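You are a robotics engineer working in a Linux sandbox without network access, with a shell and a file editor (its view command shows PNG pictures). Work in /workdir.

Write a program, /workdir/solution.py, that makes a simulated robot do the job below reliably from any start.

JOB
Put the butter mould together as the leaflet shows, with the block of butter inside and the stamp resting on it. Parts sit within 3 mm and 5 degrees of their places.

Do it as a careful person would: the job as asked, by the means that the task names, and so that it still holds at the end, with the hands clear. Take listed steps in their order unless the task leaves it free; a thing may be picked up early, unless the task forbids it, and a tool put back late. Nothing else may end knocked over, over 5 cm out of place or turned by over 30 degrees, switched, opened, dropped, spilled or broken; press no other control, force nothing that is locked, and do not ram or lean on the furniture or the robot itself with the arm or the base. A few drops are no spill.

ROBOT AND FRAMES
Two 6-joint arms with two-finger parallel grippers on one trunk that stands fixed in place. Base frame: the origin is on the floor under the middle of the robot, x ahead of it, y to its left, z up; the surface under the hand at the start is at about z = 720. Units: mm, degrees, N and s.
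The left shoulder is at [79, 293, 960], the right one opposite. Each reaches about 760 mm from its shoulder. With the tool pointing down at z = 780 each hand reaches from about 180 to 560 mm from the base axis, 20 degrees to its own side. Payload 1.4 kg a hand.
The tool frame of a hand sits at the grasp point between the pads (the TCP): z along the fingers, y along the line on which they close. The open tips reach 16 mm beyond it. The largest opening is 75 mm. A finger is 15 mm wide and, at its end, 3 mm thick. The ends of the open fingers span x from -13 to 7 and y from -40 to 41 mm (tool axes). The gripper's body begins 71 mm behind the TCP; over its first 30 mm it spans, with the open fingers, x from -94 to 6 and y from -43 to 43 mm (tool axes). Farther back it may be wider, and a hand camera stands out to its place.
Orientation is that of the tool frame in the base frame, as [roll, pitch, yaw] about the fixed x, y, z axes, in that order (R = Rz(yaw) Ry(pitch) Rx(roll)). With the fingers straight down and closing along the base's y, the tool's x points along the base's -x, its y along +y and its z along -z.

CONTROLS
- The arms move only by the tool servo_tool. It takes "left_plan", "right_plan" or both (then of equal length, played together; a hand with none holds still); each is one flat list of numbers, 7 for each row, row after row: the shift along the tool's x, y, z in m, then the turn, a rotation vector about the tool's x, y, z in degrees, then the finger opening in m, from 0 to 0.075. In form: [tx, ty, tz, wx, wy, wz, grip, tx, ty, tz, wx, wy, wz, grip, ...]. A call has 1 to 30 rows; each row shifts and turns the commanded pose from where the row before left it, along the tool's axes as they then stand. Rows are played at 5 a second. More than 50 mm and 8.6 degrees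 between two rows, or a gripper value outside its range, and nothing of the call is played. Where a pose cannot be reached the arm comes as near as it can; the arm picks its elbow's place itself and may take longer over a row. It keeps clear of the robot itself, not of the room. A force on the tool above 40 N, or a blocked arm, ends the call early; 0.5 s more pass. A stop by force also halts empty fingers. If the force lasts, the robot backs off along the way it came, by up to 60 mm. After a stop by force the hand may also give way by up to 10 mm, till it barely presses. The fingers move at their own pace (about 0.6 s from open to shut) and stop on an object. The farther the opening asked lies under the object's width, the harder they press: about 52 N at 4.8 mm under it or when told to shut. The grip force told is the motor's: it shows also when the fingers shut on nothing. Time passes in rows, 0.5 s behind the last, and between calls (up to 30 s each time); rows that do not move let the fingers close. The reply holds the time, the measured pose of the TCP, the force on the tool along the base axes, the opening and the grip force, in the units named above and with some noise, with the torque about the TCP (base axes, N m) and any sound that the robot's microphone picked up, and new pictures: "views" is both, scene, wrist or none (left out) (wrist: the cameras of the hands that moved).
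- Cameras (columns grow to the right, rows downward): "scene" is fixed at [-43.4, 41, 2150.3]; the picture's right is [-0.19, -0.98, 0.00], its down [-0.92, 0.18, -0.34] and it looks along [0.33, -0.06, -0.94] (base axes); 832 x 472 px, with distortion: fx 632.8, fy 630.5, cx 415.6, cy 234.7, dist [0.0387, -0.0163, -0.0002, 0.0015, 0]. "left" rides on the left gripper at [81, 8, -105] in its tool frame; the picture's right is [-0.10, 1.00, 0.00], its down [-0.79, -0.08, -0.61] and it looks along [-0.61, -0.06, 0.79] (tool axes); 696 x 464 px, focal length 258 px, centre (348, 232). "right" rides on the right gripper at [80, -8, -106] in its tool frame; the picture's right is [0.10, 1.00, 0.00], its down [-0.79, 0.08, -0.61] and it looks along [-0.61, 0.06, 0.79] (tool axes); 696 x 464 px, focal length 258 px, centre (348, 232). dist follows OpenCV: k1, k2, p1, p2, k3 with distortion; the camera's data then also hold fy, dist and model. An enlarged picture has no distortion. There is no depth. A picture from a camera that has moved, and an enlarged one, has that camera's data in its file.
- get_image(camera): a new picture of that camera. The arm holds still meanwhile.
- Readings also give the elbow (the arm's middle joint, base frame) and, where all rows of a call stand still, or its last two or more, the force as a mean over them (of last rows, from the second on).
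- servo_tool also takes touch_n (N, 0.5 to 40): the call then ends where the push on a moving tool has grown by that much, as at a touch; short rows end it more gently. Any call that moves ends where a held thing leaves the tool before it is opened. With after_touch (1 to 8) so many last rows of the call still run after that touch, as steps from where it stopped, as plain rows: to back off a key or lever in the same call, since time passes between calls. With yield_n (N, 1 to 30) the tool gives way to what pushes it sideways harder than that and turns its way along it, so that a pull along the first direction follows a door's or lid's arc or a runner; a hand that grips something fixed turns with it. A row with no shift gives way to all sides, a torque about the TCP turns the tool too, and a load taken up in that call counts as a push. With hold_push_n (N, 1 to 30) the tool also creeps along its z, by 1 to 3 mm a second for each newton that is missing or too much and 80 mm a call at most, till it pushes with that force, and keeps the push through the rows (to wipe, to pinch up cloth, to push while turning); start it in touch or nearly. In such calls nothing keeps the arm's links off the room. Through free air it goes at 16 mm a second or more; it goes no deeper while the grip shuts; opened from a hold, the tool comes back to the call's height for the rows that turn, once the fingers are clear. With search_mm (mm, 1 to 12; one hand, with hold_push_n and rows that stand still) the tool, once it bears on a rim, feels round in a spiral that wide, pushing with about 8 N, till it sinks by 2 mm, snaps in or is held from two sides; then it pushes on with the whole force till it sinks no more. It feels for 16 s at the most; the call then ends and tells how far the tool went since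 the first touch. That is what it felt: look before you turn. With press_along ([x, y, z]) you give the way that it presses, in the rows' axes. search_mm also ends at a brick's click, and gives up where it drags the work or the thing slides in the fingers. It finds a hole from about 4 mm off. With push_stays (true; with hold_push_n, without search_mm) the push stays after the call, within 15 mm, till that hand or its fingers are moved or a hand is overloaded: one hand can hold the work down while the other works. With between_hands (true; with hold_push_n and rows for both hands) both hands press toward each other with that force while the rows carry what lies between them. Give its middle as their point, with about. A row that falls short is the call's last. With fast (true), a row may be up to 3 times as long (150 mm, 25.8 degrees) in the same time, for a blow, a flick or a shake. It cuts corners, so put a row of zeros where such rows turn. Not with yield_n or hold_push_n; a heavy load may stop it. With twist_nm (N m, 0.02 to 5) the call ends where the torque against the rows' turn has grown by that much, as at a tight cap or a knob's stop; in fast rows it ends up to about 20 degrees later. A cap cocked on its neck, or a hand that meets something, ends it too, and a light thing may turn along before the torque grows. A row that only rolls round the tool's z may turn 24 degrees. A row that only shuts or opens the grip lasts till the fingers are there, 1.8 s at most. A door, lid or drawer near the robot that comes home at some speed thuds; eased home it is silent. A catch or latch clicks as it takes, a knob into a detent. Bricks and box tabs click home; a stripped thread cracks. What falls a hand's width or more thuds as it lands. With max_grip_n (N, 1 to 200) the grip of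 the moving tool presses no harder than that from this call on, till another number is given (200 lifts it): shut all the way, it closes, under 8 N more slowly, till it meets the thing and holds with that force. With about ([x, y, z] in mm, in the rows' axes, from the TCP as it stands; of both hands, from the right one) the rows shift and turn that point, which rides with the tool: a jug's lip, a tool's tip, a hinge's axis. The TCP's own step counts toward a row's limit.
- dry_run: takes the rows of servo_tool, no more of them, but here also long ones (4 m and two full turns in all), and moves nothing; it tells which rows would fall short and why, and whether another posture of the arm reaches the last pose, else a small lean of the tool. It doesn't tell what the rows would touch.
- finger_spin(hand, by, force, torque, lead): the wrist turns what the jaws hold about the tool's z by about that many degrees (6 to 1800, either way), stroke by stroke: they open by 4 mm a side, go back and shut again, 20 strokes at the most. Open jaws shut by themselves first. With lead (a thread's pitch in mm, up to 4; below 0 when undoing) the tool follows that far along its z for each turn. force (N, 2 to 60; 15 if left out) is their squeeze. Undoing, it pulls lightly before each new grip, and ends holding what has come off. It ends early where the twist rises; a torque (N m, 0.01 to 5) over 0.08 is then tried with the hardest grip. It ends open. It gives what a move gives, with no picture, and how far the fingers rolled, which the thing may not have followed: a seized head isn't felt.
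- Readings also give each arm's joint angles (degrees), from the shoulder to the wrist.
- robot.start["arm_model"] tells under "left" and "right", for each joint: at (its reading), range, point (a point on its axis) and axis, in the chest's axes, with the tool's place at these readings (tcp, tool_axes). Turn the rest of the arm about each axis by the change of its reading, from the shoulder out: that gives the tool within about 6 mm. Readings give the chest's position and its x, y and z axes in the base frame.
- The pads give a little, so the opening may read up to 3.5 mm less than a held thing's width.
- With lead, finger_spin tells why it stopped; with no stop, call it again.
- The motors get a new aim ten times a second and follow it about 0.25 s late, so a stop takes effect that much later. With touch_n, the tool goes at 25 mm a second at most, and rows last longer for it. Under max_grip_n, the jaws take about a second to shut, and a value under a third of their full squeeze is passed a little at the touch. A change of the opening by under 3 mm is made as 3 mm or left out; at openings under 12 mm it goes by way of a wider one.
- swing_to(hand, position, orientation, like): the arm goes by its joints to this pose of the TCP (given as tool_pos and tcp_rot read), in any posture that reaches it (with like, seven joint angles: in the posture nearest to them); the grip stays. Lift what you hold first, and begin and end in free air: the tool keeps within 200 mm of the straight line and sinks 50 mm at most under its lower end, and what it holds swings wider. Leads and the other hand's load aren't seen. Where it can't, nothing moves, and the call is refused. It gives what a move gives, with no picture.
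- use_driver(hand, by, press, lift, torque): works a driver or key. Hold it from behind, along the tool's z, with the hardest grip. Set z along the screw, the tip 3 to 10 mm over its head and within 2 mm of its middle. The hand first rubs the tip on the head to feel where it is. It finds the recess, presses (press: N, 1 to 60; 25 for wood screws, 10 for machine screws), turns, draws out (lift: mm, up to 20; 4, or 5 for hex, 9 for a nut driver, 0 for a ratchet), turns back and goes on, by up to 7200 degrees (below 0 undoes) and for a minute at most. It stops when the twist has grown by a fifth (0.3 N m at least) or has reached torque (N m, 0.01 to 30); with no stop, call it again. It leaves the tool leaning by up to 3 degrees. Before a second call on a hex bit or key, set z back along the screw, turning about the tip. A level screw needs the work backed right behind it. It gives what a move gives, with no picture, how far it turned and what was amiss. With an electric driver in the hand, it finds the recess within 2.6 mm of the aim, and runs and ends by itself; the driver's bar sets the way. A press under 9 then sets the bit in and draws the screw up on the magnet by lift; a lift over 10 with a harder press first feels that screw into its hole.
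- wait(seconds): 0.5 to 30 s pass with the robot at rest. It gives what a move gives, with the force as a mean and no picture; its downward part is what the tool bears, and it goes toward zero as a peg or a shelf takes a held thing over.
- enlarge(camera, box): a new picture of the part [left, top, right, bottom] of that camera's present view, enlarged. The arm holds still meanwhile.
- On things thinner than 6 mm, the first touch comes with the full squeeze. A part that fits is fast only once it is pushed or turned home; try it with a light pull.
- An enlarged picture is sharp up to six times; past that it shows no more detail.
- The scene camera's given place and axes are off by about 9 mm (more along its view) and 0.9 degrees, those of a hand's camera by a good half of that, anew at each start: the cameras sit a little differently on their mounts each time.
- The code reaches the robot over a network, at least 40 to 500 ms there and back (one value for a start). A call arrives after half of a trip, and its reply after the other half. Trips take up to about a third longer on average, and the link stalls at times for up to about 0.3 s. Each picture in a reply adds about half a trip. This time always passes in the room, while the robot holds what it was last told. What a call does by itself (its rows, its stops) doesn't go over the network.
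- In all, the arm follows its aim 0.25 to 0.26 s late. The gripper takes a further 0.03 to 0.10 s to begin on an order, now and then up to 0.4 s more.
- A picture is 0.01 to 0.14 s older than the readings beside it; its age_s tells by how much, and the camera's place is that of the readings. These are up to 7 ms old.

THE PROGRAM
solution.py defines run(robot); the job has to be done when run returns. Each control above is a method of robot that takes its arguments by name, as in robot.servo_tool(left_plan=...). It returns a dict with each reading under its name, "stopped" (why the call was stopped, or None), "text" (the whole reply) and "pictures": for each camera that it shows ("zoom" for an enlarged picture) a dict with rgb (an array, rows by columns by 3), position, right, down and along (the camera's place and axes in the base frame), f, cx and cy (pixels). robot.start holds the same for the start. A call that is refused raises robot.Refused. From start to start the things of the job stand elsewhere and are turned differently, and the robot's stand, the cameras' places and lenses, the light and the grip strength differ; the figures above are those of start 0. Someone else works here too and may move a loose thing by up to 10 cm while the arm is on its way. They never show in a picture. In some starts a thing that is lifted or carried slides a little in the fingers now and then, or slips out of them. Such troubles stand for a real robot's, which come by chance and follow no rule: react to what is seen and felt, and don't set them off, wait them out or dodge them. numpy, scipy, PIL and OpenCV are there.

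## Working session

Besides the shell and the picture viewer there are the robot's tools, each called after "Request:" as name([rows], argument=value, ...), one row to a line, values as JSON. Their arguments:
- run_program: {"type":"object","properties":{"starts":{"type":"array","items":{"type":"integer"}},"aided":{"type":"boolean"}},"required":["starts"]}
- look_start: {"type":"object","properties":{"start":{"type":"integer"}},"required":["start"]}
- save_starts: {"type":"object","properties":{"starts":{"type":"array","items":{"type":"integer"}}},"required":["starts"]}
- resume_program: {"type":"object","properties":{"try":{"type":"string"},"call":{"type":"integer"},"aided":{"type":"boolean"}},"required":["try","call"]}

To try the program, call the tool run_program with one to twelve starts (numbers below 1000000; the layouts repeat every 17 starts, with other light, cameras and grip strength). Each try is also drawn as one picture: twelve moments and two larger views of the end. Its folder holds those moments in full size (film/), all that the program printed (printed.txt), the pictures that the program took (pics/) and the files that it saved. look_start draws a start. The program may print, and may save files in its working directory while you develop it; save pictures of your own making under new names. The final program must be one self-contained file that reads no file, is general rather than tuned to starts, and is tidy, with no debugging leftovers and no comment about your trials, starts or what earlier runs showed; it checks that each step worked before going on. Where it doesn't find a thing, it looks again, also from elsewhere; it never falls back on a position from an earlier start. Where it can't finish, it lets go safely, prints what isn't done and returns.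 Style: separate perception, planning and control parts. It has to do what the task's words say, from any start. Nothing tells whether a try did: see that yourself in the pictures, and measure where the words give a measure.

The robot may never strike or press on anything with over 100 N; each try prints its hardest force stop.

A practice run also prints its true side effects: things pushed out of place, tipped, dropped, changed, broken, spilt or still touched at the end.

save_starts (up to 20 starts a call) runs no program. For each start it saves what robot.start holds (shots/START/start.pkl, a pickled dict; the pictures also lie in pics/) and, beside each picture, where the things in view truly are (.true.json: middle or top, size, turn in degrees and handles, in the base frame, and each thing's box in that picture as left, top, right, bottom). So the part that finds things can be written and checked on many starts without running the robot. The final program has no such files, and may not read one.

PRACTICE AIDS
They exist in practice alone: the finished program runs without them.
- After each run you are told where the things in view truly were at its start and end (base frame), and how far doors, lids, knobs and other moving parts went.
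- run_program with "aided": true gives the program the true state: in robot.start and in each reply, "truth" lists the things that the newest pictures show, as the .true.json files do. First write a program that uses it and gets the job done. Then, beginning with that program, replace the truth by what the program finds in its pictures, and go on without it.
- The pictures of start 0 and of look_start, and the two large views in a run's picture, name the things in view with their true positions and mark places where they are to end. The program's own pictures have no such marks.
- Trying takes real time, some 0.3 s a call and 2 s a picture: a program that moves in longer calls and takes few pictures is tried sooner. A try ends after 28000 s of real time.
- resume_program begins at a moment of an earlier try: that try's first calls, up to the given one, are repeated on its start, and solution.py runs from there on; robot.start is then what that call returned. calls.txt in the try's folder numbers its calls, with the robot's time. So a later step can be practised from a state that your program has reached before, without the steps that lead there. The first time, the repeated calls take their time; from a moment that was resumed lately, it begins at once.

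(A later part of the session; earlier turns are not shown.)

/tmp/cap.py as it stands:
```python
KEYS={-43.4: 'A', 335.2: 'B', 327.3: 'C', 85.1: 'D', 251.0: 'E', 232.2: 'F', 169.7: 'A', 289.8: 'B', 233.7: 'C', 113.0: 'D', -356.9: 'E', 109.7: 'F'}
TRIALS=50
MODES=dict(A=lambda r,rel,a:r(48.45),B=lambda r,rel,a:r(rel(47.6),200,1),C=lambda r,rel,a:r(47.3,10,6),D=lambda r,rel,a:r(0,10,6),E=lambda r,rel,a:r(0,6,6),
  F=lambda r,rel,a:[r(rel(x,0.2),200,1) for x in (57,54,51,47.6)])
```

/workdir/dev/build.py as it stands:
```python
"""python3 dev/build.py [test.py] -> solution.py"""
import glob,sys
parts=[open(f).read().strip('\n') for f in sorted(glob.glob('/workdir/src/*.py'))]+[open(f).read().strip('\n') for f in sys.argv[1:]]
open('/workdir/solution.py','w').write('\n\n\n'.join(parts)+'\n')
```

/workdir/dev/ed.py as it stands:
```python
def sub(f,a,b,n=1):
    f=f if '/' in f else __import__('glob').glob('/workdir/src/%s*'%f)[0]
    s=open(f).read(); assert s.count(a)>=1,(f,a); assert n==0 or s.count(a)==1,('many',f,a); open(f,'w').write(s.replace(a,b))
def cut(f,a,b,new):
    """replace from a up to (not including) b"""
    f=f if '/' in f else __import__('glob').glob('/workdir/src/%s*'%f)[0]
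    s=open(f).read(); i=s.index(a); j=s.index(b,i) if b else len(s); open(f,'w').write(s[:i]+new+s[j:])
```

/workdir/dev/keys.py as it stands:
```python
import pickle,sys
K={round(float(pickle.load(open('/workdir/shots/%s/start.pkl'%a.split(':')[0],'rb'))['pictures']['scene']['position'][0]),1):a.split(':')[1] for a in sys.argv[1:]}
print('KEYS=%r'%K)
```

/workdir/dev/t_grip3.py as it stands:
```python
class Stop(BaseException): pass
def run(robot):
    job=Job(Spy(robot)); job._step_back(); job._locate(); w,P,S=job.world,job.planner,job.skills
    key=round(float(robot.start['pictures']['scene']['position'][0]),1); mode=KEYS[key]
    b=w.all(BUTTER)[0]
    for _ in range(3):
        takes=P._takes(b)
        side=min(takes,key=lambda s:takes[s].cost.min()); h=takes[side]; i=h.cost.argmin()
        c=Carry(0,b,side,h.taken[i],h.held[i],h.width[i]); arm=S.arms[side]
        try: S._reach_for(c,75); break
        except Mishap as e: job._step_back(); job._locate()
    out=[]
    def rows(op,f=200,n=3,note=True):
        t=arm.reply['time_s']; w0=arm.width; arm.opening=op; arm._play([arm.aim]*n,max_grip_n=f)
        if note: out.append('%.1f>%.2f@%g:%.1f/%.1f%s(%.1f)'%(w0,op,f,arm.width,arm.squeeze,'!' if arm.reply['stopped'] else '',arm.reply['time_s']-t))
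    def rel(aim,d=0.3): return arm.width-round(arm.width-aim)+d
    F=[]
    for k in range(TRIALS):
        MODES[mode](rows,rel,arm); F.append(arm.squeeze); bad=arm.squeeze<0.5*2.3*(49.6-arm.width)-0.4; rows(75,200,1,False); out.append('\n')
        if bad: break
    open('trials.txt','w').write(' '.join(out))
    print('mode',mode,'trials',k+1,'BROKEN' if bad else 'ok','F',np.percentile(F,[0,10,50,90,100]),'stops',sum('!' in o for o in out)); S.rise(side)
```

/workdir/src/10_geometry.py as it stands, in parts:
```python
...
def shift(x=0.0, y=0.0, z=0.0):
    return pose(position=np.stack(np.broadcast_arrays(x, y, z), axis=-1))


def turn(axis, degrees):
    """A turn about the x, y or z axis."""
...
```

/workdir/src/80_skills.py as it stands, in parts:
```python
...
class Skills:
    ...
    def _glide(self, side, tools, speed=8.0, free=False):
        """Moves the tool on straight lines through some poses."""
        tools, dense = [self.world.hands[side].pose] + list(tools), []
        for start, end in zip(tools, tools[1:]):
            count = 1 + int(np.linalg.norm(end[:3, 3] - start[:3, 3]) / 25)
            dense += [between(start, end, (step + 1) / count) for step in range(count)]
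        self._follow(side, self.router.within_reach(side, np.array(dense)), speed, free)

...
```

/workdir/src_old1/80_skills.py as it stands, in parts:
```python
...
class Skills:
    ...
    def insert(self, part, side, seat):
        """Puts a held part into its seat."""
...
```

Request:
run_program(starts=[0,1,2,3,4,5,6,7,8,9,10,11], aided=true)

```text
start 0: the program ran to its end; ended at 152 s after 105 calls; force stops 0; side effects: bm butter broken; picture: runs/046_start0/film.png
truly, at the start (base frame, mm): butter mould base middle [416.0, -8.0, 731.0], turned -6.0 degrees; grooved side board middle [656.0, 289.0, 763.0], turned -67.0 degrees; dark end board middle [369.0, 131.0, 758.0], turned -116.0 degrees; grooved side board middle [582.0, 258.0, 763.0], turned -67.0 degrees; dark end board middle [395.0, 185.0, 758.0], turned -116.0 degrees; mould hoop middle [563.0, -204.0, 728.0], turned -105.0 degrees; block of cold butter middle [334.0, -241.0, 753.0], turned 93.0 degrees; butter stamp middle [504.0, -473.0, 749.0], turned 121.0 degrees; short board rack middle [382.0, 158.0, 732.0], turned -26.0 degrees; butter slab middle [358.0, -213.0, 725.0], turned -100.0 degrees; long board rack middle [619.0, 273.0, 732.0], turned -67.0 degrees
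truly, at the end (base frame, mm): butter mould base middle [416.0, -8.0, 731.0], turned -6.0 degrees; grooved side board middle [656.0, 289.0, 763.0], turned -67.0 degrees; dark end board middle [369.0, 131.0, 758.0], turned -116.0 degrees; grooved side board middle [582.0, 258.0, 763.0], turned -67.0 degrees; dark end board middle [395.0, 185.0, 758.0], turned -116.0 degrees; mould hoop middle [563.0, -204.0, 728.0], turned -105.0 degrees; block of cold butter middle [332.0, -241.0, 753.0], turned 93.0 degrees; butter stamp middle [504.0, -473.0, 749.0], turned 121.0 degrees; butter slab middle [358.0, -213.0, 725.0], turned -100.0 degrees; short board rack middle [382.0, 158.0, 732.0], turned -26.0 degrees; long board rack middle [619.0, 273.0, 732.0], turned -67.0 degrees
mode A trials 38 BROKEN F [0.1 2.6 5.  5.7 7. ] stops 5

start 1: the program ran to its end; ended at 184 s after 129 calls; force stops 0; side effects: none; picture: runs/046_start1/film.png
truly, at the start (base frame, mm): butter mould base middle [340.0, 32.0, 731.0], turned -87.0 degrees; grooved side board middle [612.0, 238.0, 763.0], turned -113.0 degrees; dark end board middle [392.0, 238.0, 758.0], turned -106.0 degrees; grooved side board middle [539.0, 269.0, 763.0], turned -113.0 degrees; dark end board middle [409.0, 296.0, 758.0], turned -106.0 degrees; mould hoop middle [683.0, -251.0, 728.0], turned -101.0 degrees; block of cold butter middle [550.0, -99.0, 753.0], turned 169.0 degrees; butter stamp middle [563.0, -417.0, 749.0], turned -105.0 degrees; short board rack middle [400.0, 267.0, 732.0], turned -16.0 degrees; long board rack middle [576.0, 254.0, 732.0], turned -113.0 degrees; butter slab middle [505.0, -96.0, 725.0], turned -104.0 degrees
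truly, at the end (base frame, mm): butter mould base middle [340.0, 32.0, 731.0], turned -87.0 degrees; grooved side board middle [612.0, 238.0, 763.0], turned -113.0 degrees; dark end board middle [392.0, 238.0, 758.0], turned -106.0 degrees; grooved side board middle [539.0, 269.0, 763.0], turned -113.0 degrees; dark end board middle [409.0, 296.0, 758.0], turned -106.0 degrees; mould hoop middle [683.0, -251.0, 728.0], turned -101.0 degrees; block of cold butter middle [551.0, -99.0, 753.0], turned 170.0 degrees; butter stamp middle [563.0, -417.0, 749.0], turned -105.0 degrees; butter slab middle [505.0, -96.0, 725.0], turned -104.0 degrees; short board rack middle [400.0, 267.0, 732.0], turned -16.0 degrees; butter mould leaflet middle [834.0, 95.0, 853.0], turned -84.0 degrees; long board rack middle [576.0, 254.0, 732.0], turned -113.0 degrees
mode B trials 50 ok F [1.9 2.4 2.9 3.4 4.1] stops 1

start 2: the program ran to its end; ended at 226 s after 129 calls; force stops 0; side effects: none; picture: runs/046_start2/film.png
truly, at the start (base frame, mm): butter mould base middle [629.0, -29.0, 731.0], turned -108.0 degrees; grooved side board middle [780.0, 175.0, 763.0], turned -167.0 degrees; dark end board middle [510.0, 117.0, 758.0], turned -97.0 degrees; grooved side board middle [762.0, 253.0, 763.0], turned -167.0 degrees; dark end board middle [517.0, 177.0, 758.0], turned -97.0 degrees; mould hoop middle [400.0, -368.0, 728.0], turned 131.0 degrees; block of cold butter middle [364.0, -94.0, 751.0], turned -41.0 degrees; butter stamp middle [207.0, -198.0, 749.0], turned -137.0 degrees; butter slab middle [328.0, -35.0, 725.0], turned -122.0 degrees; short board rack middle [513.0, 147.0, 732.0], turned -7.0 degrees
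truly, at the end (base frame, mm): butter mould base middle [629.0, -29.0, 731.0], turned -108.0 degrees; grooved side board middle [780.0, 175.0, 763.0], turned -167.0 degrees; dark end board middle [510.0, 117.0, 758.0], turned -97.0 degrees; grooved side board middle [762.0, 253.0, 763.0], turned -167.0 degrees; dark end board middle [517.0, 177.0, 758.0], turned -97.0 degrees; mould hoop middle [400.0, -368.0, 728.0], turned 131.0 degrees; block of cold butter middle [366.0, -95.0, 751.0], turned -42.0 degrees; butter stamp middle [207.0, -198.0, 749.0], turned -137.0 degrees; butter slab middle [328.0, -35.0, 725.0], turned -122.0 degrees; short board rack middle [513.0, 147.0, 732.0], turned -7.0 degrees
mode C trials 50 ok F [4.1 5.7 6.2 6.8 8. ] stops 41

start 3: the program ran to its end; ended at 279 s after 131 calls; force stops 0; side effects: none; picture: runs/046_start3/film.png
truly, at the start (base frame, mm): butter mould base middle [487.0, 50.0, 731.0], turned 173.0 degrees; grooved side board middle [614.0, 312.0, 763.0], turned -104.0 degrees; dark end board middle [384.0, 261.0, 758.0], turned -100.0 degrees; grooved side board middle [537.0, 331.0, 763.0], turned -104.0 degrees; dark end board middle [395.0, 320.0, 758.0], turned -100.0 degrees; mould hoop middle [621.0, -243.0, 728.0], turned 79.0 degrees; block of cold butter middle [367.0, -486.0, 743.0], turned -145.0 degrees; butter stamp middle [561.0, -468.0, 749.0], turned 97.0 degrees; short board rack middle [390.0, 291.0, 732.0], turned -10.0 degrees; long board rack middle [575.0, 321.0, 732.0], turned -104.0 degrees; butter slab middle [376.0, -220.0, 725.0], turned -88.0 degrees
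truly, at the end (base frame, mm): butter mould base middle [487.0, 50.0, 731.0], turned 173.0 degrees; grooved side board middle [614.0, 312.0, 763.0], turned -104.0 degrees; dark end board middle [384.0, 261.0, 758.0], turned -100.0 degrees; grooved side board middle [537.0, 331.0, 763.0], turned -104.0 degrees; dark end board middle [395.0, 320.0, 758.0], turned -100.0 degrees; mould hoop middle [621.0, -243.0, 728.0], turned 79.0 degrees; block of cold butter middle [367.0, -483.0, 743.0], turned -145.0 degrees; butter stamp middle [561.0, -468.0, 749.0], turned 97.0 degrees; short board rack middle [390.0, 291.0, 732.0], turned -10.0 degrees; butter slab middle [376.0, -220.0, 725.0], turned -88.0 degrees; long board rack middle [575.0, 321.0, 732.0], turned -104.0 degrees
mode D trials 50 ok F [ 5.8  6.2  6.4  9.6 10.3] stops 0

start 4: the program ran to its end; ended at 296 s after 129 calls; force stops 0; side effects: none; picture: runs/046_start4/film.png
truly, at the start (base frame, mm): butter mould base middle [485.0, 19.0, 731.0], turned 172.0 degrees; grooved side board middle [608.0, 262.0, 763.0], turned -100.0 degrees; dark end board middle [397.0, 165.0, 758.0], turned -58.0 degrees; grooved side board middle [530.0, 276.0, 763.0], turned -100.0 degrees; dark end board middle [366.0, 216.0, 758.0], turned -58.0 degrees; mould hoop middle [553.0, -147.0, 728.0], turned -2.0 degrees; block of cold butter middle [488.0, -282.0, 743.0], turned 58.0 degrees; butter stamp middle [404.0, -434.0, 749.0], turned -43.0 degrees; butter slab middle [397.0, -194.0, 725.0], turned -89.0 degrees; short board rack middle [382.0, 190.0, 732.0], turned 32.0 degrees; long board rack middle [569.0, 269.0, 732.0], turned -100.0 degrees
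truly, at the end (base frame, mm): butter mould base middle [485.0, 19.0, 731.0], turned 172.0 degrees; grooved side board middle [608.0, 262.0, 763.0], turned -100.0 degrees; dark end board middle [397.0, 165.0, 758.0], turned -58.0 degrees; grooved side board middle [530.0, 276.0, 763.0], turned -100.0 degrees; dark end board middle [366.0, 216.0, 758.0], turned -58.0 degrees; mould hoop middle [553.0, -147.0, 728.0], turned -2.0 degrees; block of cold butter middle [486.0, -281.0, 743.0], turned 57.0 degrees; butter stamp middle [404.0, -434.0, 749.0], turned -43.0 degrees; butter slab middle [397.0, -194.0, 725.0], turned -89.0 degrees; short board rack middle [382.0, 190.0, 732.0], turned 32.0 degrees; long board rack middle [569.0, 269.0, 732.0], turned -100.0 degrees
mode E trials 50 ok F [6.8 7.2 8.  8.3 8.9] stops 0

start 5: the program ran to its end; ended at 341 s after 283 calls; force stops 0; side effects: none; picture: runs/046_start5/film.png
truly, at the start (base frame, mm): butter mould base middle [434.0, 125.0, 731.0], turned -170.0 degrees; grooved side board middle [540.0, 369.0, 763.0], turned -62.0 degrees; dark end board middle [358.0, 270.0, 758.0], turned -90.0 degrees; grooved side board middle [470.0, 331.0, 763.0], turned -62.0 degrees; dark end board middle [358.0, 330.0, 758.0], turned -90.0 degrees; mould hoop middle [562.0, -239.0, 728.0], turned 94.0 degrees; block of cold butter middle [492.0, -31.0, 743.0], turned -79.0 degrees; butter stamp middle [400.0, -344.0, 749.0], turned 103.0 degrees; short board rack middle [358.0, 300.0, 732.0], turned 0.0 degrees; butter slab middle [381.0, -191.0, 725.0], turned -85.0 degrees; long board rack middle [505.0, 350.0, 732.0], turned -62.0 degrees
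truly, at the end (base frame, mm): butter mould base middle [434.0, 125.0, 731.0], turned -170.0 degrees; grooved side board middle [540.0, 369.0, 763.0], turned -62.0 degrees; dark end board middle [358.0, 270.0, 758.0], turned -90.0 degrees; grooved side board middle [470.0, 331.0, 763.0], turned -62.0 degrees; dark end board middle [358.0, 330.0, 758.0], turned -90.0 degrees; mould hoop middle [562.0, -239.0, 728.0], turned 94.0 degrees; block of cold butter middle [490.0, -30.0, 743.0], turned -80.0 degrees; butter stamp middle [400.0, -344.0, 749.0], turned 103.0 degrees; butter slab middle [381.0, -191.0, 725.0], turned -85.0 degrees; butter mould leaflet middle [758.0, 68.0, 853.0], turned -79.0 degrees; short board rack middle [358.0, 300.0, 732.0], turned 0.0 degrees; long board rack middle [505.0, 350.0, 732.0], turned -62.0 degrees
mode F trials 50 ok F [2.5 2.9 3.9 5.  5.4] stops 0

start 6: the program ran to its end; ended at 177 s after 129 calls; force stops 0; side effects: none; picture: runs/046_start6/film.png
truly, at the start (base frame, mm): butter mould base middle [443.0, 58.0, 731.0], turned 149.0 degrees; grooved side board middle [688.0, 313.0, 763.0], turned -77.0 degrees; dark end board middle [322.0, 254.0, 758.0], turned -93.0 degrees; grooved side board middle [610.0, 295.0, 763.0], turned -77.0 degrees; dark end board middle [325.0, 314.0, 758.0], turned -93.0 degrees; mould hoop middle [344.0, -379.0, 728.0], turned -69.0 degrees; block of cold butter middle [590.0, -128.0, 743.0], turned 140.0 degrees; butter stamp middle [550.0, -258.0, 749.0], turned 62.0 degrees; short board rack middle [323.0, 284.0, 732.0], turned -3.0 degrees; butter slab middle [349.0, -198.0, 725.0], turned -93.0 degrees; long board rack middle [649.0, 304.0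, 732.0], turned -77.0 degrees
truly, at the end (base frame, mm): butter mould base middle [443.0, 58.0, 731.0], turned 149.0 degrees; grooved side board middle [688.0, 313.0, 763.0], turned -77.0 degrees; dark end board middle [322.0, 254.0, 758.0], turned -93.0 degrees; grooved side board middle [610.0, 295.0, 763.0], turned -77.0 degrees; dark end board middle [325.0, 314.0, 758.0], turned -93.0 degrees; mould hoop middle [344.0, -379.0, 728.0], turned -69.0 degrees; block of cold butter middle [590.0, -130.0, 743.0], turned 140.0 degrees; butter stamp middle [550.0, -258.0, 749.0], turned 62.0 degrees; butter mould leaflet middle [780.0, -77.0, 853.0], turned -91.0 degrees; short board rack middle [323.0, 284.0, 732.0], turned -3.0 degrees; butter slab middle [349.0, -198.0, 725.0], turned -93.0 degrees; long board rack middle [649.0, 304.0, 732.0], turned -77.0 degrees
mode A trials 50 ok F [2.2 2.4 3.  3.3 3.6] stops 1

start 7: the program ran to its end; ended at 171 s after 135 calls; force stops 0; side effects: none; picture: runs/046_start7/film.png
truly, at the start (base frame, mm): butter mould base middle [468.0, 63.0, 731.0], turned -171.0 degrees; grooved side board middle [651.0, 295.0, 763.0], turned -89.0 degrees; dark end board middle [477.0, 329.0, 758.0], turned -79.0 degrees; grooved side board middle [571.0, 294.0, 763.0], turned -89.0 degrees; dark end board middle [466.0, 388.0, 758.0], turned -79.0 degrees; mould hoop middle [585.0, -289.0, 728.0], turned 155.0 degrees; block of cold butter middle [531.0, -152.0, 743.0], turned -11.0 degrees; butter stamp middle [366.0, -318.0, 749.0], turned -63.0 degrees; short board rack middle [471.0, 358.0, 732.0], turned 11.0 degrees; long board rack middle [611.0, 294.0, 732.0], turned -89.0 degrees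; butter slab middle [381.0, -160.0, 725.0], turned -89.0 degrees
truly, at the end (base frame, mm): butter mould base middle [468.0, 63.0, 731.0], turned -171.0 degrees; grooved side board middle [651.0, 295.0, 763.0], turned -89.0 degrees; dark end board middle [477.0, 329.0, 758.0], turned -79.0 degrees; grooved side board middle [571.0, 294.0, 763.0], turned -89.0 degrees; dark end board middle [466.0, 388.0, 758.0], turned -79.0 degrees; mould hoop middle [585.0, -289.0, 728.0], turned 155.0 degrees; block of cold butter middle [532.0, -152.0, 743.0], turned -11.0 degrees; butter stamp middle [366.0, -318.0, 749.0], turned -63.0 degrees; butter slab middle [381.0, -160.0, 725.0], turned -89.0 degrees; short board rack middle [471.0, 358.0, 732.0], turned 11.0 degrees; butter mould leaflet middle [825.0, -20.0, 853.0], turned -83.0 degrees; long board rack middle [611.0, 294.0, 732.0], turned -89.0 degrees
mode B trials 50 ok F [2.3 2.3 3.1 3.6 4. ] stops 1

start 8: the program ran to its end; ended at 222 s after 129 calls; force stops 0; side effects: none; picture: runs/046_start8/film.png
truly, at the start (base frame, mm): butter mould base middle [520.0, -124.0, 731.0], turned -4.0 degrees; grooved side board middle [676.0, 82.0, 763.0], turned -95.0 degrees; dark end board middle [442.0, 158.0, 758.0], turned -121.0 degrees; grooved side board middle [596.0, 89.0, 763.0], turned -95.0 degrees; dark end board middle [473.0, 210.0, 758.0], turned -121.0 degrees; mould hoop middle [586.0, -418.0, 728.0], turned 45.0 degrees; block of cold butter middle [340.0, -141.0, 743.0], turned -116.0 degrees; butter stamp middle [350.0, -525.0, 749.0], turned -88.0 degrees; butter slab middle [378.0, -327.0, 725.0], turned -94.0 degrees; short board rack middle [458.0,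 184.0, 732.0], turned -31.0 degrees
truly, at the end (base frame, mm): butter mould base middle [520.0, -124.0, 731.0], turned -4.0 degrees; grooved side board middle [676.0, 82.0, 763.0], turned -95.0 degrees; dark end board middle [442.0, 158.0, 758.0], turned -121.0 degrees; grooved side board middle [596.0, 89.0, 763.0], turned -95.0 degrees; dark end board middle [473.0, 210.0, 758.0], turned -121.0 degrees; mould hoop middle [586.0, -418.0, 728.0], turned 45.0 degrees; block of cold butter middle [341.0, -142.0, 743.0], turned -117.0 degrees; butter stamp middle [350.0, -525.0, 749.0], turned -88.0 degrees; butter slab middle [378.0, -327.0, 725.0], turned -94.0 degrees; short board rack middle [458.0, 184.0, 732.0], turned -31.0 degrees; long board rack middle [636.0, 86.0, 732.0], turned -95.0 degrees
mode C trials 50 ok F [5.8 6.1 6.6 7.  7.3] stops 47

start 9: the program ran to its end; ended at 284 s after 129 calls; force stops 0; side effects: none; picture: runs/046_start9/film.png
truly, at the start (base frame, mm): butter mould base middle [534.0, -118.0, 731.0], turned -110.0 degrees; grooved side board middle [551.0, 132.0, 763.0], turned -101.0 degrees; dark end board middle [332.0, 141.0, 758.0], turned -76.0 degrees; grooved side board middle [472.0, 147.0, 763.0], turned -101.0 degrees; dark end board middle [318.0, 199.0, 758.0], turned -76.0 degrees; mould hoop middle [548.0, -475.0, 728.0], turned 31.0 degrees; block of cold butter middle [298.0, -286.0, 749.0], turned -85.0 degrees; butter stamp middle [364.0, -500.0, 749.0], turned 52.0 degrees; butter slab middle [368.0, -358.0, 725.0], turned -94.0 degrees; short board rack middle [325.0, 170.0, 732.0], turned 14.0 degrees; long board rack middle [511.0, 140.0, 732.0], turned -101.0 degrees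; butter mould leaflet middle [786.0, -114.0, 853.0], turned -82.0 degrees
truly, at the end (base frame, mm): butter mould base middle [534.0, -118.0, 731.0], turned -110.0 degrees; grooved side board middle [551.0, 132.0, 763.0], turned -101.0 degrees; dark end board middle [332.0, 141.0, 758.0], turned -76.0 degrees; grooved side board middle [472.0, 147.0, 763.0], turned -101.0 degrees; dark end board middle [318.0, 199.0, 758.0], turned -76.0 degrees; mould hoop middle [548.0, -475.0, 728.0], turned 31.0 degrees; block of cold butter middle [295.0, -295.0, 748.0], turned -86.0 degrees; butter stamp middle [364.0, -500.0, 749.0], turned 52.0 degrees; butter slab middle [368.0, -358.0, 725.0], turned -94.0 degrees; short board rack middle [325.0, 170.0, 732.0], turned 14.0 degrees; long board rack middle [511.0, 140.0, 732.0], turned -101.0 degrees
mode D trials 50 ok F [5.8 6.2 6.5 7.2 9.3] stops 0

start 10: the program ran to its end; ended at 178 s after 83 calls; force stops 0; side effects: bm butter broken; picture: runs/046_start10/film.png
truly, at the start (base frame, mm): butter mould base middle [456.0, 2.0, 731.0], turned -119.0 degrees; grooved side board middle [535.0, 302.0, 763.0], turned -85.0 degrees; dark end board middle [351.0, 225.0, 758.0], turned -82.0 degrees; grooved side board middle [455.0, 296.0, 763.0], turned -85.0 degrees; dark end board middle [343.0, 284.0, 758.0], turned -82.0 degrees; mould hoop middle [490.0, -351.0, 728.0], turned 87.0 degrees; block of cold butter middle [346.0, -190.0, 753.0], turned 8.0 degrees; butter stamp middle [300.0, -522.0, 749.0], turned -165.0 degrees; butter slab middle [337.0, -236.0, 725.0], turned -89.0 degrees; short board rack middle [347.0, 255.0, 732.0], turned 8.0 degrees; long board rack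 middle [495.0, 299.0, 732.0], turned -85.0 degrees
truly, at the end (base frame, mm): butter mould base middle [456.0, 2.0, 731.0], turned -119.0 degrees; grooved side board middle [535.0, 302.0, 763.0], turned -85.0 degrees; dark end board middle [351.0, 225.0, 758.0], turned -82.0 degrees; grooved side board middle [455.0, 296.0, 763.0], turned -85.0 degrees; dark end board middle [343.0, 284.0, 758.0], turned -82.0 degrees; mould hoop middle [490.0, -351.0, 728.0], turned 87.0 degrees; block of cold butter middle [347.0, -189.0, 753.0], turned 9.0 degrees; butter stamp middle [300.0, -522.0, 749.0], turned -165.0 degrees; butter slab middle [337.0, -236.0, 725.0], turned -89.0 degrees; short board rack middle [347.0, 255.0, 732.0], turned 8.0 degrees; long board rack middle [495.0, 299.0, 732.0], turned -85.0 degrees; butter mould leaflet middle [776.0, -94.0, 853.0], turned -82.0 degrees
mode E trials 27 BROKEN F [3.9 4.6 8.4 8.8 9.2] stops 0

start 11: the program ran to its end; ended at 337 s after 279 calls; force stops 0; side effects: none; picture: runs/046_start11/film.png
truly, at the start (base frame, mm): butter mould base middle [530.0, -119.0, 731.0], turned -121.0 degrees; grooved side board middle [691.0, 196.0, 763.0], turned -68.0 degrees; dark end board middle [497.0, 142.0, 758.0], turned -91.0 degrees; grooved side board middle [617.0, 165.0, 763.0], turned -68.0 degrees; dark end board middle [498.0, 202.0, 758.0], turned -91.0 degrees; mould hoop middle [605.0, -445.0, 728.0], turned -83.0 degrees; block of cold butter middle [359.0, -274.0, 743.0], turned 88.0 degrees; butter stamp middle [475.0, -516.0, 749.0], turned -91.0 degrees; butter slab middle [444.0, -338.0, 725.0], turned -92.0 degrees; short board rack middle [498.0, 172.0, 732.0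], turned -1.0 degrees
truly, at the end (base frame, mm): butter mould base middle [530.0, -119.0, 731.0], turned -121.0 degrees; grooved side board middle [691.0, 196.0, 763.0], turned -68.0 degrees; dark end board middle [497.0, 142.0, 758.0], turned -91.0 degrees; grooved side board middle [617.0, 165.0, 763.0], turned -68.0 degrees; dark end board middle [498.0, 202.0, 758.0], turned -91.0 degrees; mould hoop middle [605.0, -445.0, 728.0], turned -83.0 degrees; block of cold butter middle [358.0, -274.0, 743.0], turned 88.0 degrees; butter stamp middle [475.0, -516.0, 749.0], turned -91.0 degrees; butter slab middle [444.0, -338.0, 725.0], turned -92.0 degrees; short board rack middle [498.0, 172.0, 732.0], turned -1.0 degrees
mode F trials 50 ok F [2.3 2.6 2.8 3.3 4. ] stops 0
```

```bash
cd /workdir; for s in 0 10; do echo == $s; tail -9 runs/046_start$s/trials.txt | tr '\n' ' '; echo; done; for s in 1 2 3 9 6; do echo == $s; head -14 runs/046_start$s/trials.txt | tr '\n' ' '; echo; done; head -4 runs/046_start5/trials.txt
```

```text
== 0
 74.9>48.45@200:47.5/5.4(1.7)   74.5>48.45@200:47.5/6.3(1.8)   74.9>48.45@200:48.6/2.2!(1.3)   74.5>48.45@200:47.5/4.7(1.7)   74.9>48.45@200:47.5/4.5(1.7)   74.9>48.45@200:47.5/4.3(1.7)   74.9>48.45@200:47.5/5.7(1.8)   74.9>48.45@200:48.6/3.0(1.5)   74.5>48.45@200:48.2/0.1(1.7)  
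== 10
 74.9>0.00@6:46.9/8.7(3.9)   74.9>0.00@6:46.9/8.2(3.9)   74.9>0.00@6:46.9/8.3(4.0)   74.9>0.00@6:46.9/8.7(3.5)   74.9>0.00@6:46.9/8.8(3.6)   74.9>0.00@6:46.9/8.9(3.6)   74.9>0.00@6:47.8/4.9(3.8)   74.9>0.00@6:47.8/4.7(3.7)   74.9>0.00@6:43.8/3.9(4.0)  
== 1
74.9>48.20@200:48.4/3.4!(2.8)   74.9>48.20@200:48.4/2.9(1.5)   74.5>47.80@200:48.4/3.0(1.4)   74.9>48.20@200:48.4/2.9(1.3)   74.5>47.80@200:48.4/3.1(1.3)   74.9>48.20@200:48.4/2.4(1.3)   74.5>47.80@200:48.4/3.3(1.3)   74.9>48.20@200:48.4/2.4(1.3)   74.5>47.80@200:48.4/3.4(1.4)   74.9>48.20@200:48.4/2.6(1.3)   74.5>47.80@200:48.4/3.1(1.4)   74.9>48.20@200:48.4/2.2(1.3)   74.5>47.80@200:48.4/3.4(1.3)   74.9>48.20@200:48.4/2.6(1.3)  
== 2
74.9>47.30@10:47.2/6.3!(2.9)   74.9>47.30@10:47.6/5.9!(2.6)   74.9>47.30@10:47.2/5.9!(2.6)   74.9>47.30@10:47.2/5.8!(2.7)   74.9>47.30@10:47.2/6.7!(2.6)   74.9>47.30@10:47.2/6.0!(2.6)   74.9>47.30@10:47.6/5.6(3.3)   74.5>47.30@10:47.2/6.2!(2.6)   74.9>47.30@10:47.6/6.2!(2.6)   74.9>47.30@10:47.6/6.2(3.3)   74.9>47.30@10:47.2/6.3!(2.6)   74.9>47.30@10:47.2/6.8!(2.7)   74.9>47.30@10:47.2/6.3!(2.6)   74.9>47.30@10:47.6/5.3(3.6)  
== 3
74.8>0.00@10:47.3/6.4(3.7)   75.0>0.00@10:47.5/5.8(3.7)   75.0>0.00@10:47.3/6.0(3.6)   75.0>0.00@10:47.3/7.1(3.6)   75.0>0.00@10:47.3/6.4(3.6)   75.0>0.00@10:47.5/6.3(3.6)   75.0>0.00@10:47.3/6.4(3.5)   75.0>0.00@10:46.5/9.4(3.7)   74.6>0.00@10:46.7/9.7(3.9)   74.8>0.00@10:46.7/9.6(3.9)   74.8>0.00@10:46.7/9.6(3.8)   74.8>0.00@10:47.1/8.0(3.8)   75.0>0.00@10:46.5/10.0(3.6)   74.6>0.00@10:46.7/9.5(3.8)  
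== 9
74.9>0.00@10:47.2/6.8(3.7)   74.9>0.00@10:47.2/6.5(3.6)   74.9>0.00@10:47.2/7.2(3.5)   74.9>0.00@10:47.2/7.3(3.8)   74.9>0.00@10:47.2/6.2(3.4)   74.9>0.00@10:47.2/6.5(3.6)   74.9>0.00@10:47.2/5.9(3.6)   74.9>0.00@10:47.2/6.4(3.6)   74.9>0.00@10:47.2/6.5(3.6)   74.9>0.00@10:47.2/6.5(3.6)   74.9>0.00@10:47.2/7.0(3.6)   74.9>0.00@10:47.2/6.5(3.4)   74.9>0.00@10:47.2/6.2(4.0)   74.9>0.00@10:47.2/6.3(3.4)  
== 6
75.0>48.45@200:48.5/3.2(2.0)   75.0>48.45@200:48.5/3.1(1.5)   75.0>48.45@200:48.5/2.3(1.5)   75.0>48.45@200:48.5/3.3(1.5)   75.0>48.45@200:48.5/3.2(1.6)   75.0>48.45@200:48.5/2.2(1.5)   75.0>48.45@200:48.5/2.7(1.6)   75.0>48.45@200:48.5/3.2(1.5)   75.0>48.45@200:48.5/2.5(1.5)   75.0>48.45@200:48.5/2.6(1.6)   75.0>48.45@200:48.5/3.1(1.5)   75.0>48.45@200:48.5/2.4(1.5)   75.0>48.45@200:48.5/2.8(1.6)   75.0>48.45@200:48.5/2.4(1.5)  
74.7>56.90@200:56.7/0.0(1.5) 56.7>53.90@200:53.6/0.1(0.9) 53.6>50.80@200:50.5/0.0(0.9) 50.5>47.70@200:48.0/3.4(0.9) 
 75.0>57.20@200:57.0/0.0(1.1) 57.0>54.20@200:53.9/0.0(1.4) 53.9>51.10@200:51.1/0.3(1.4) 51.1>47.30@200:47.7/4.0(0.9) 
 74.7>56.90@200:56.7/0.1(1.1) 56.7>53.90@200:53.9/0.1(1.4) 53.9>51.10@200:50.8/0.1(1.4) 50.8>48.00@200:48.4/2.6(0.9) 
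 75.0>57.20@200:57.0/0.0(1.1) 57.0>54.20@200:53.9/0.0(0.9) 53.9>51.10@200:51.1/0.0(1.4) 51.1>47.30@200:47.7/5.0(0.9) 
```

```bash
cd /workdir; python3 - <<'EOF'
import sys; sys.path.insert(0,'dev')
from ed import *
sub('dev/t_grip3.py','''    F=[]
    for k in range(TRIALS):
''','''    F=[]; home=w.hands[side].pose; rng=np.random.default_rng(1)
    for k in range(TRIALS):
        if k%3==2:
            try: S._glide(side,[home@shift(y=rng.uniform(-3,3))@turn('z',rng.uniform(-4,4))@turn('x',rng.uniform(-3,3))],6)
            except Mishap: pass
        if k==1: MODES[mode](rows,rel,arm); robot.wait(seconds=30); robot.wait(seconds=30); rows(arm.opening,int(mode[1:])); rows(75,200,1,False)
''')
EOF
python3 dev/keys.py 0:D10 10:D10 12:D10 13:D10 14:D10 15:D10 16:D8 1:D8 2:D8 4:D12 5:D12 6:D12 > /tmp/cap.py; cat >> /tmp/cap.py <<'EOF'
TRIALS=100; MAXCALLS=900
MODES={'D%d'%f:(lambda r,rel,a,f=f:r(0,f,1)) for f in (8,10,12)}
EOF
python3 dev/build.py dev/harness.py dev/t_grip3.py /tmp/cap.py
```

```text
(no output)
```

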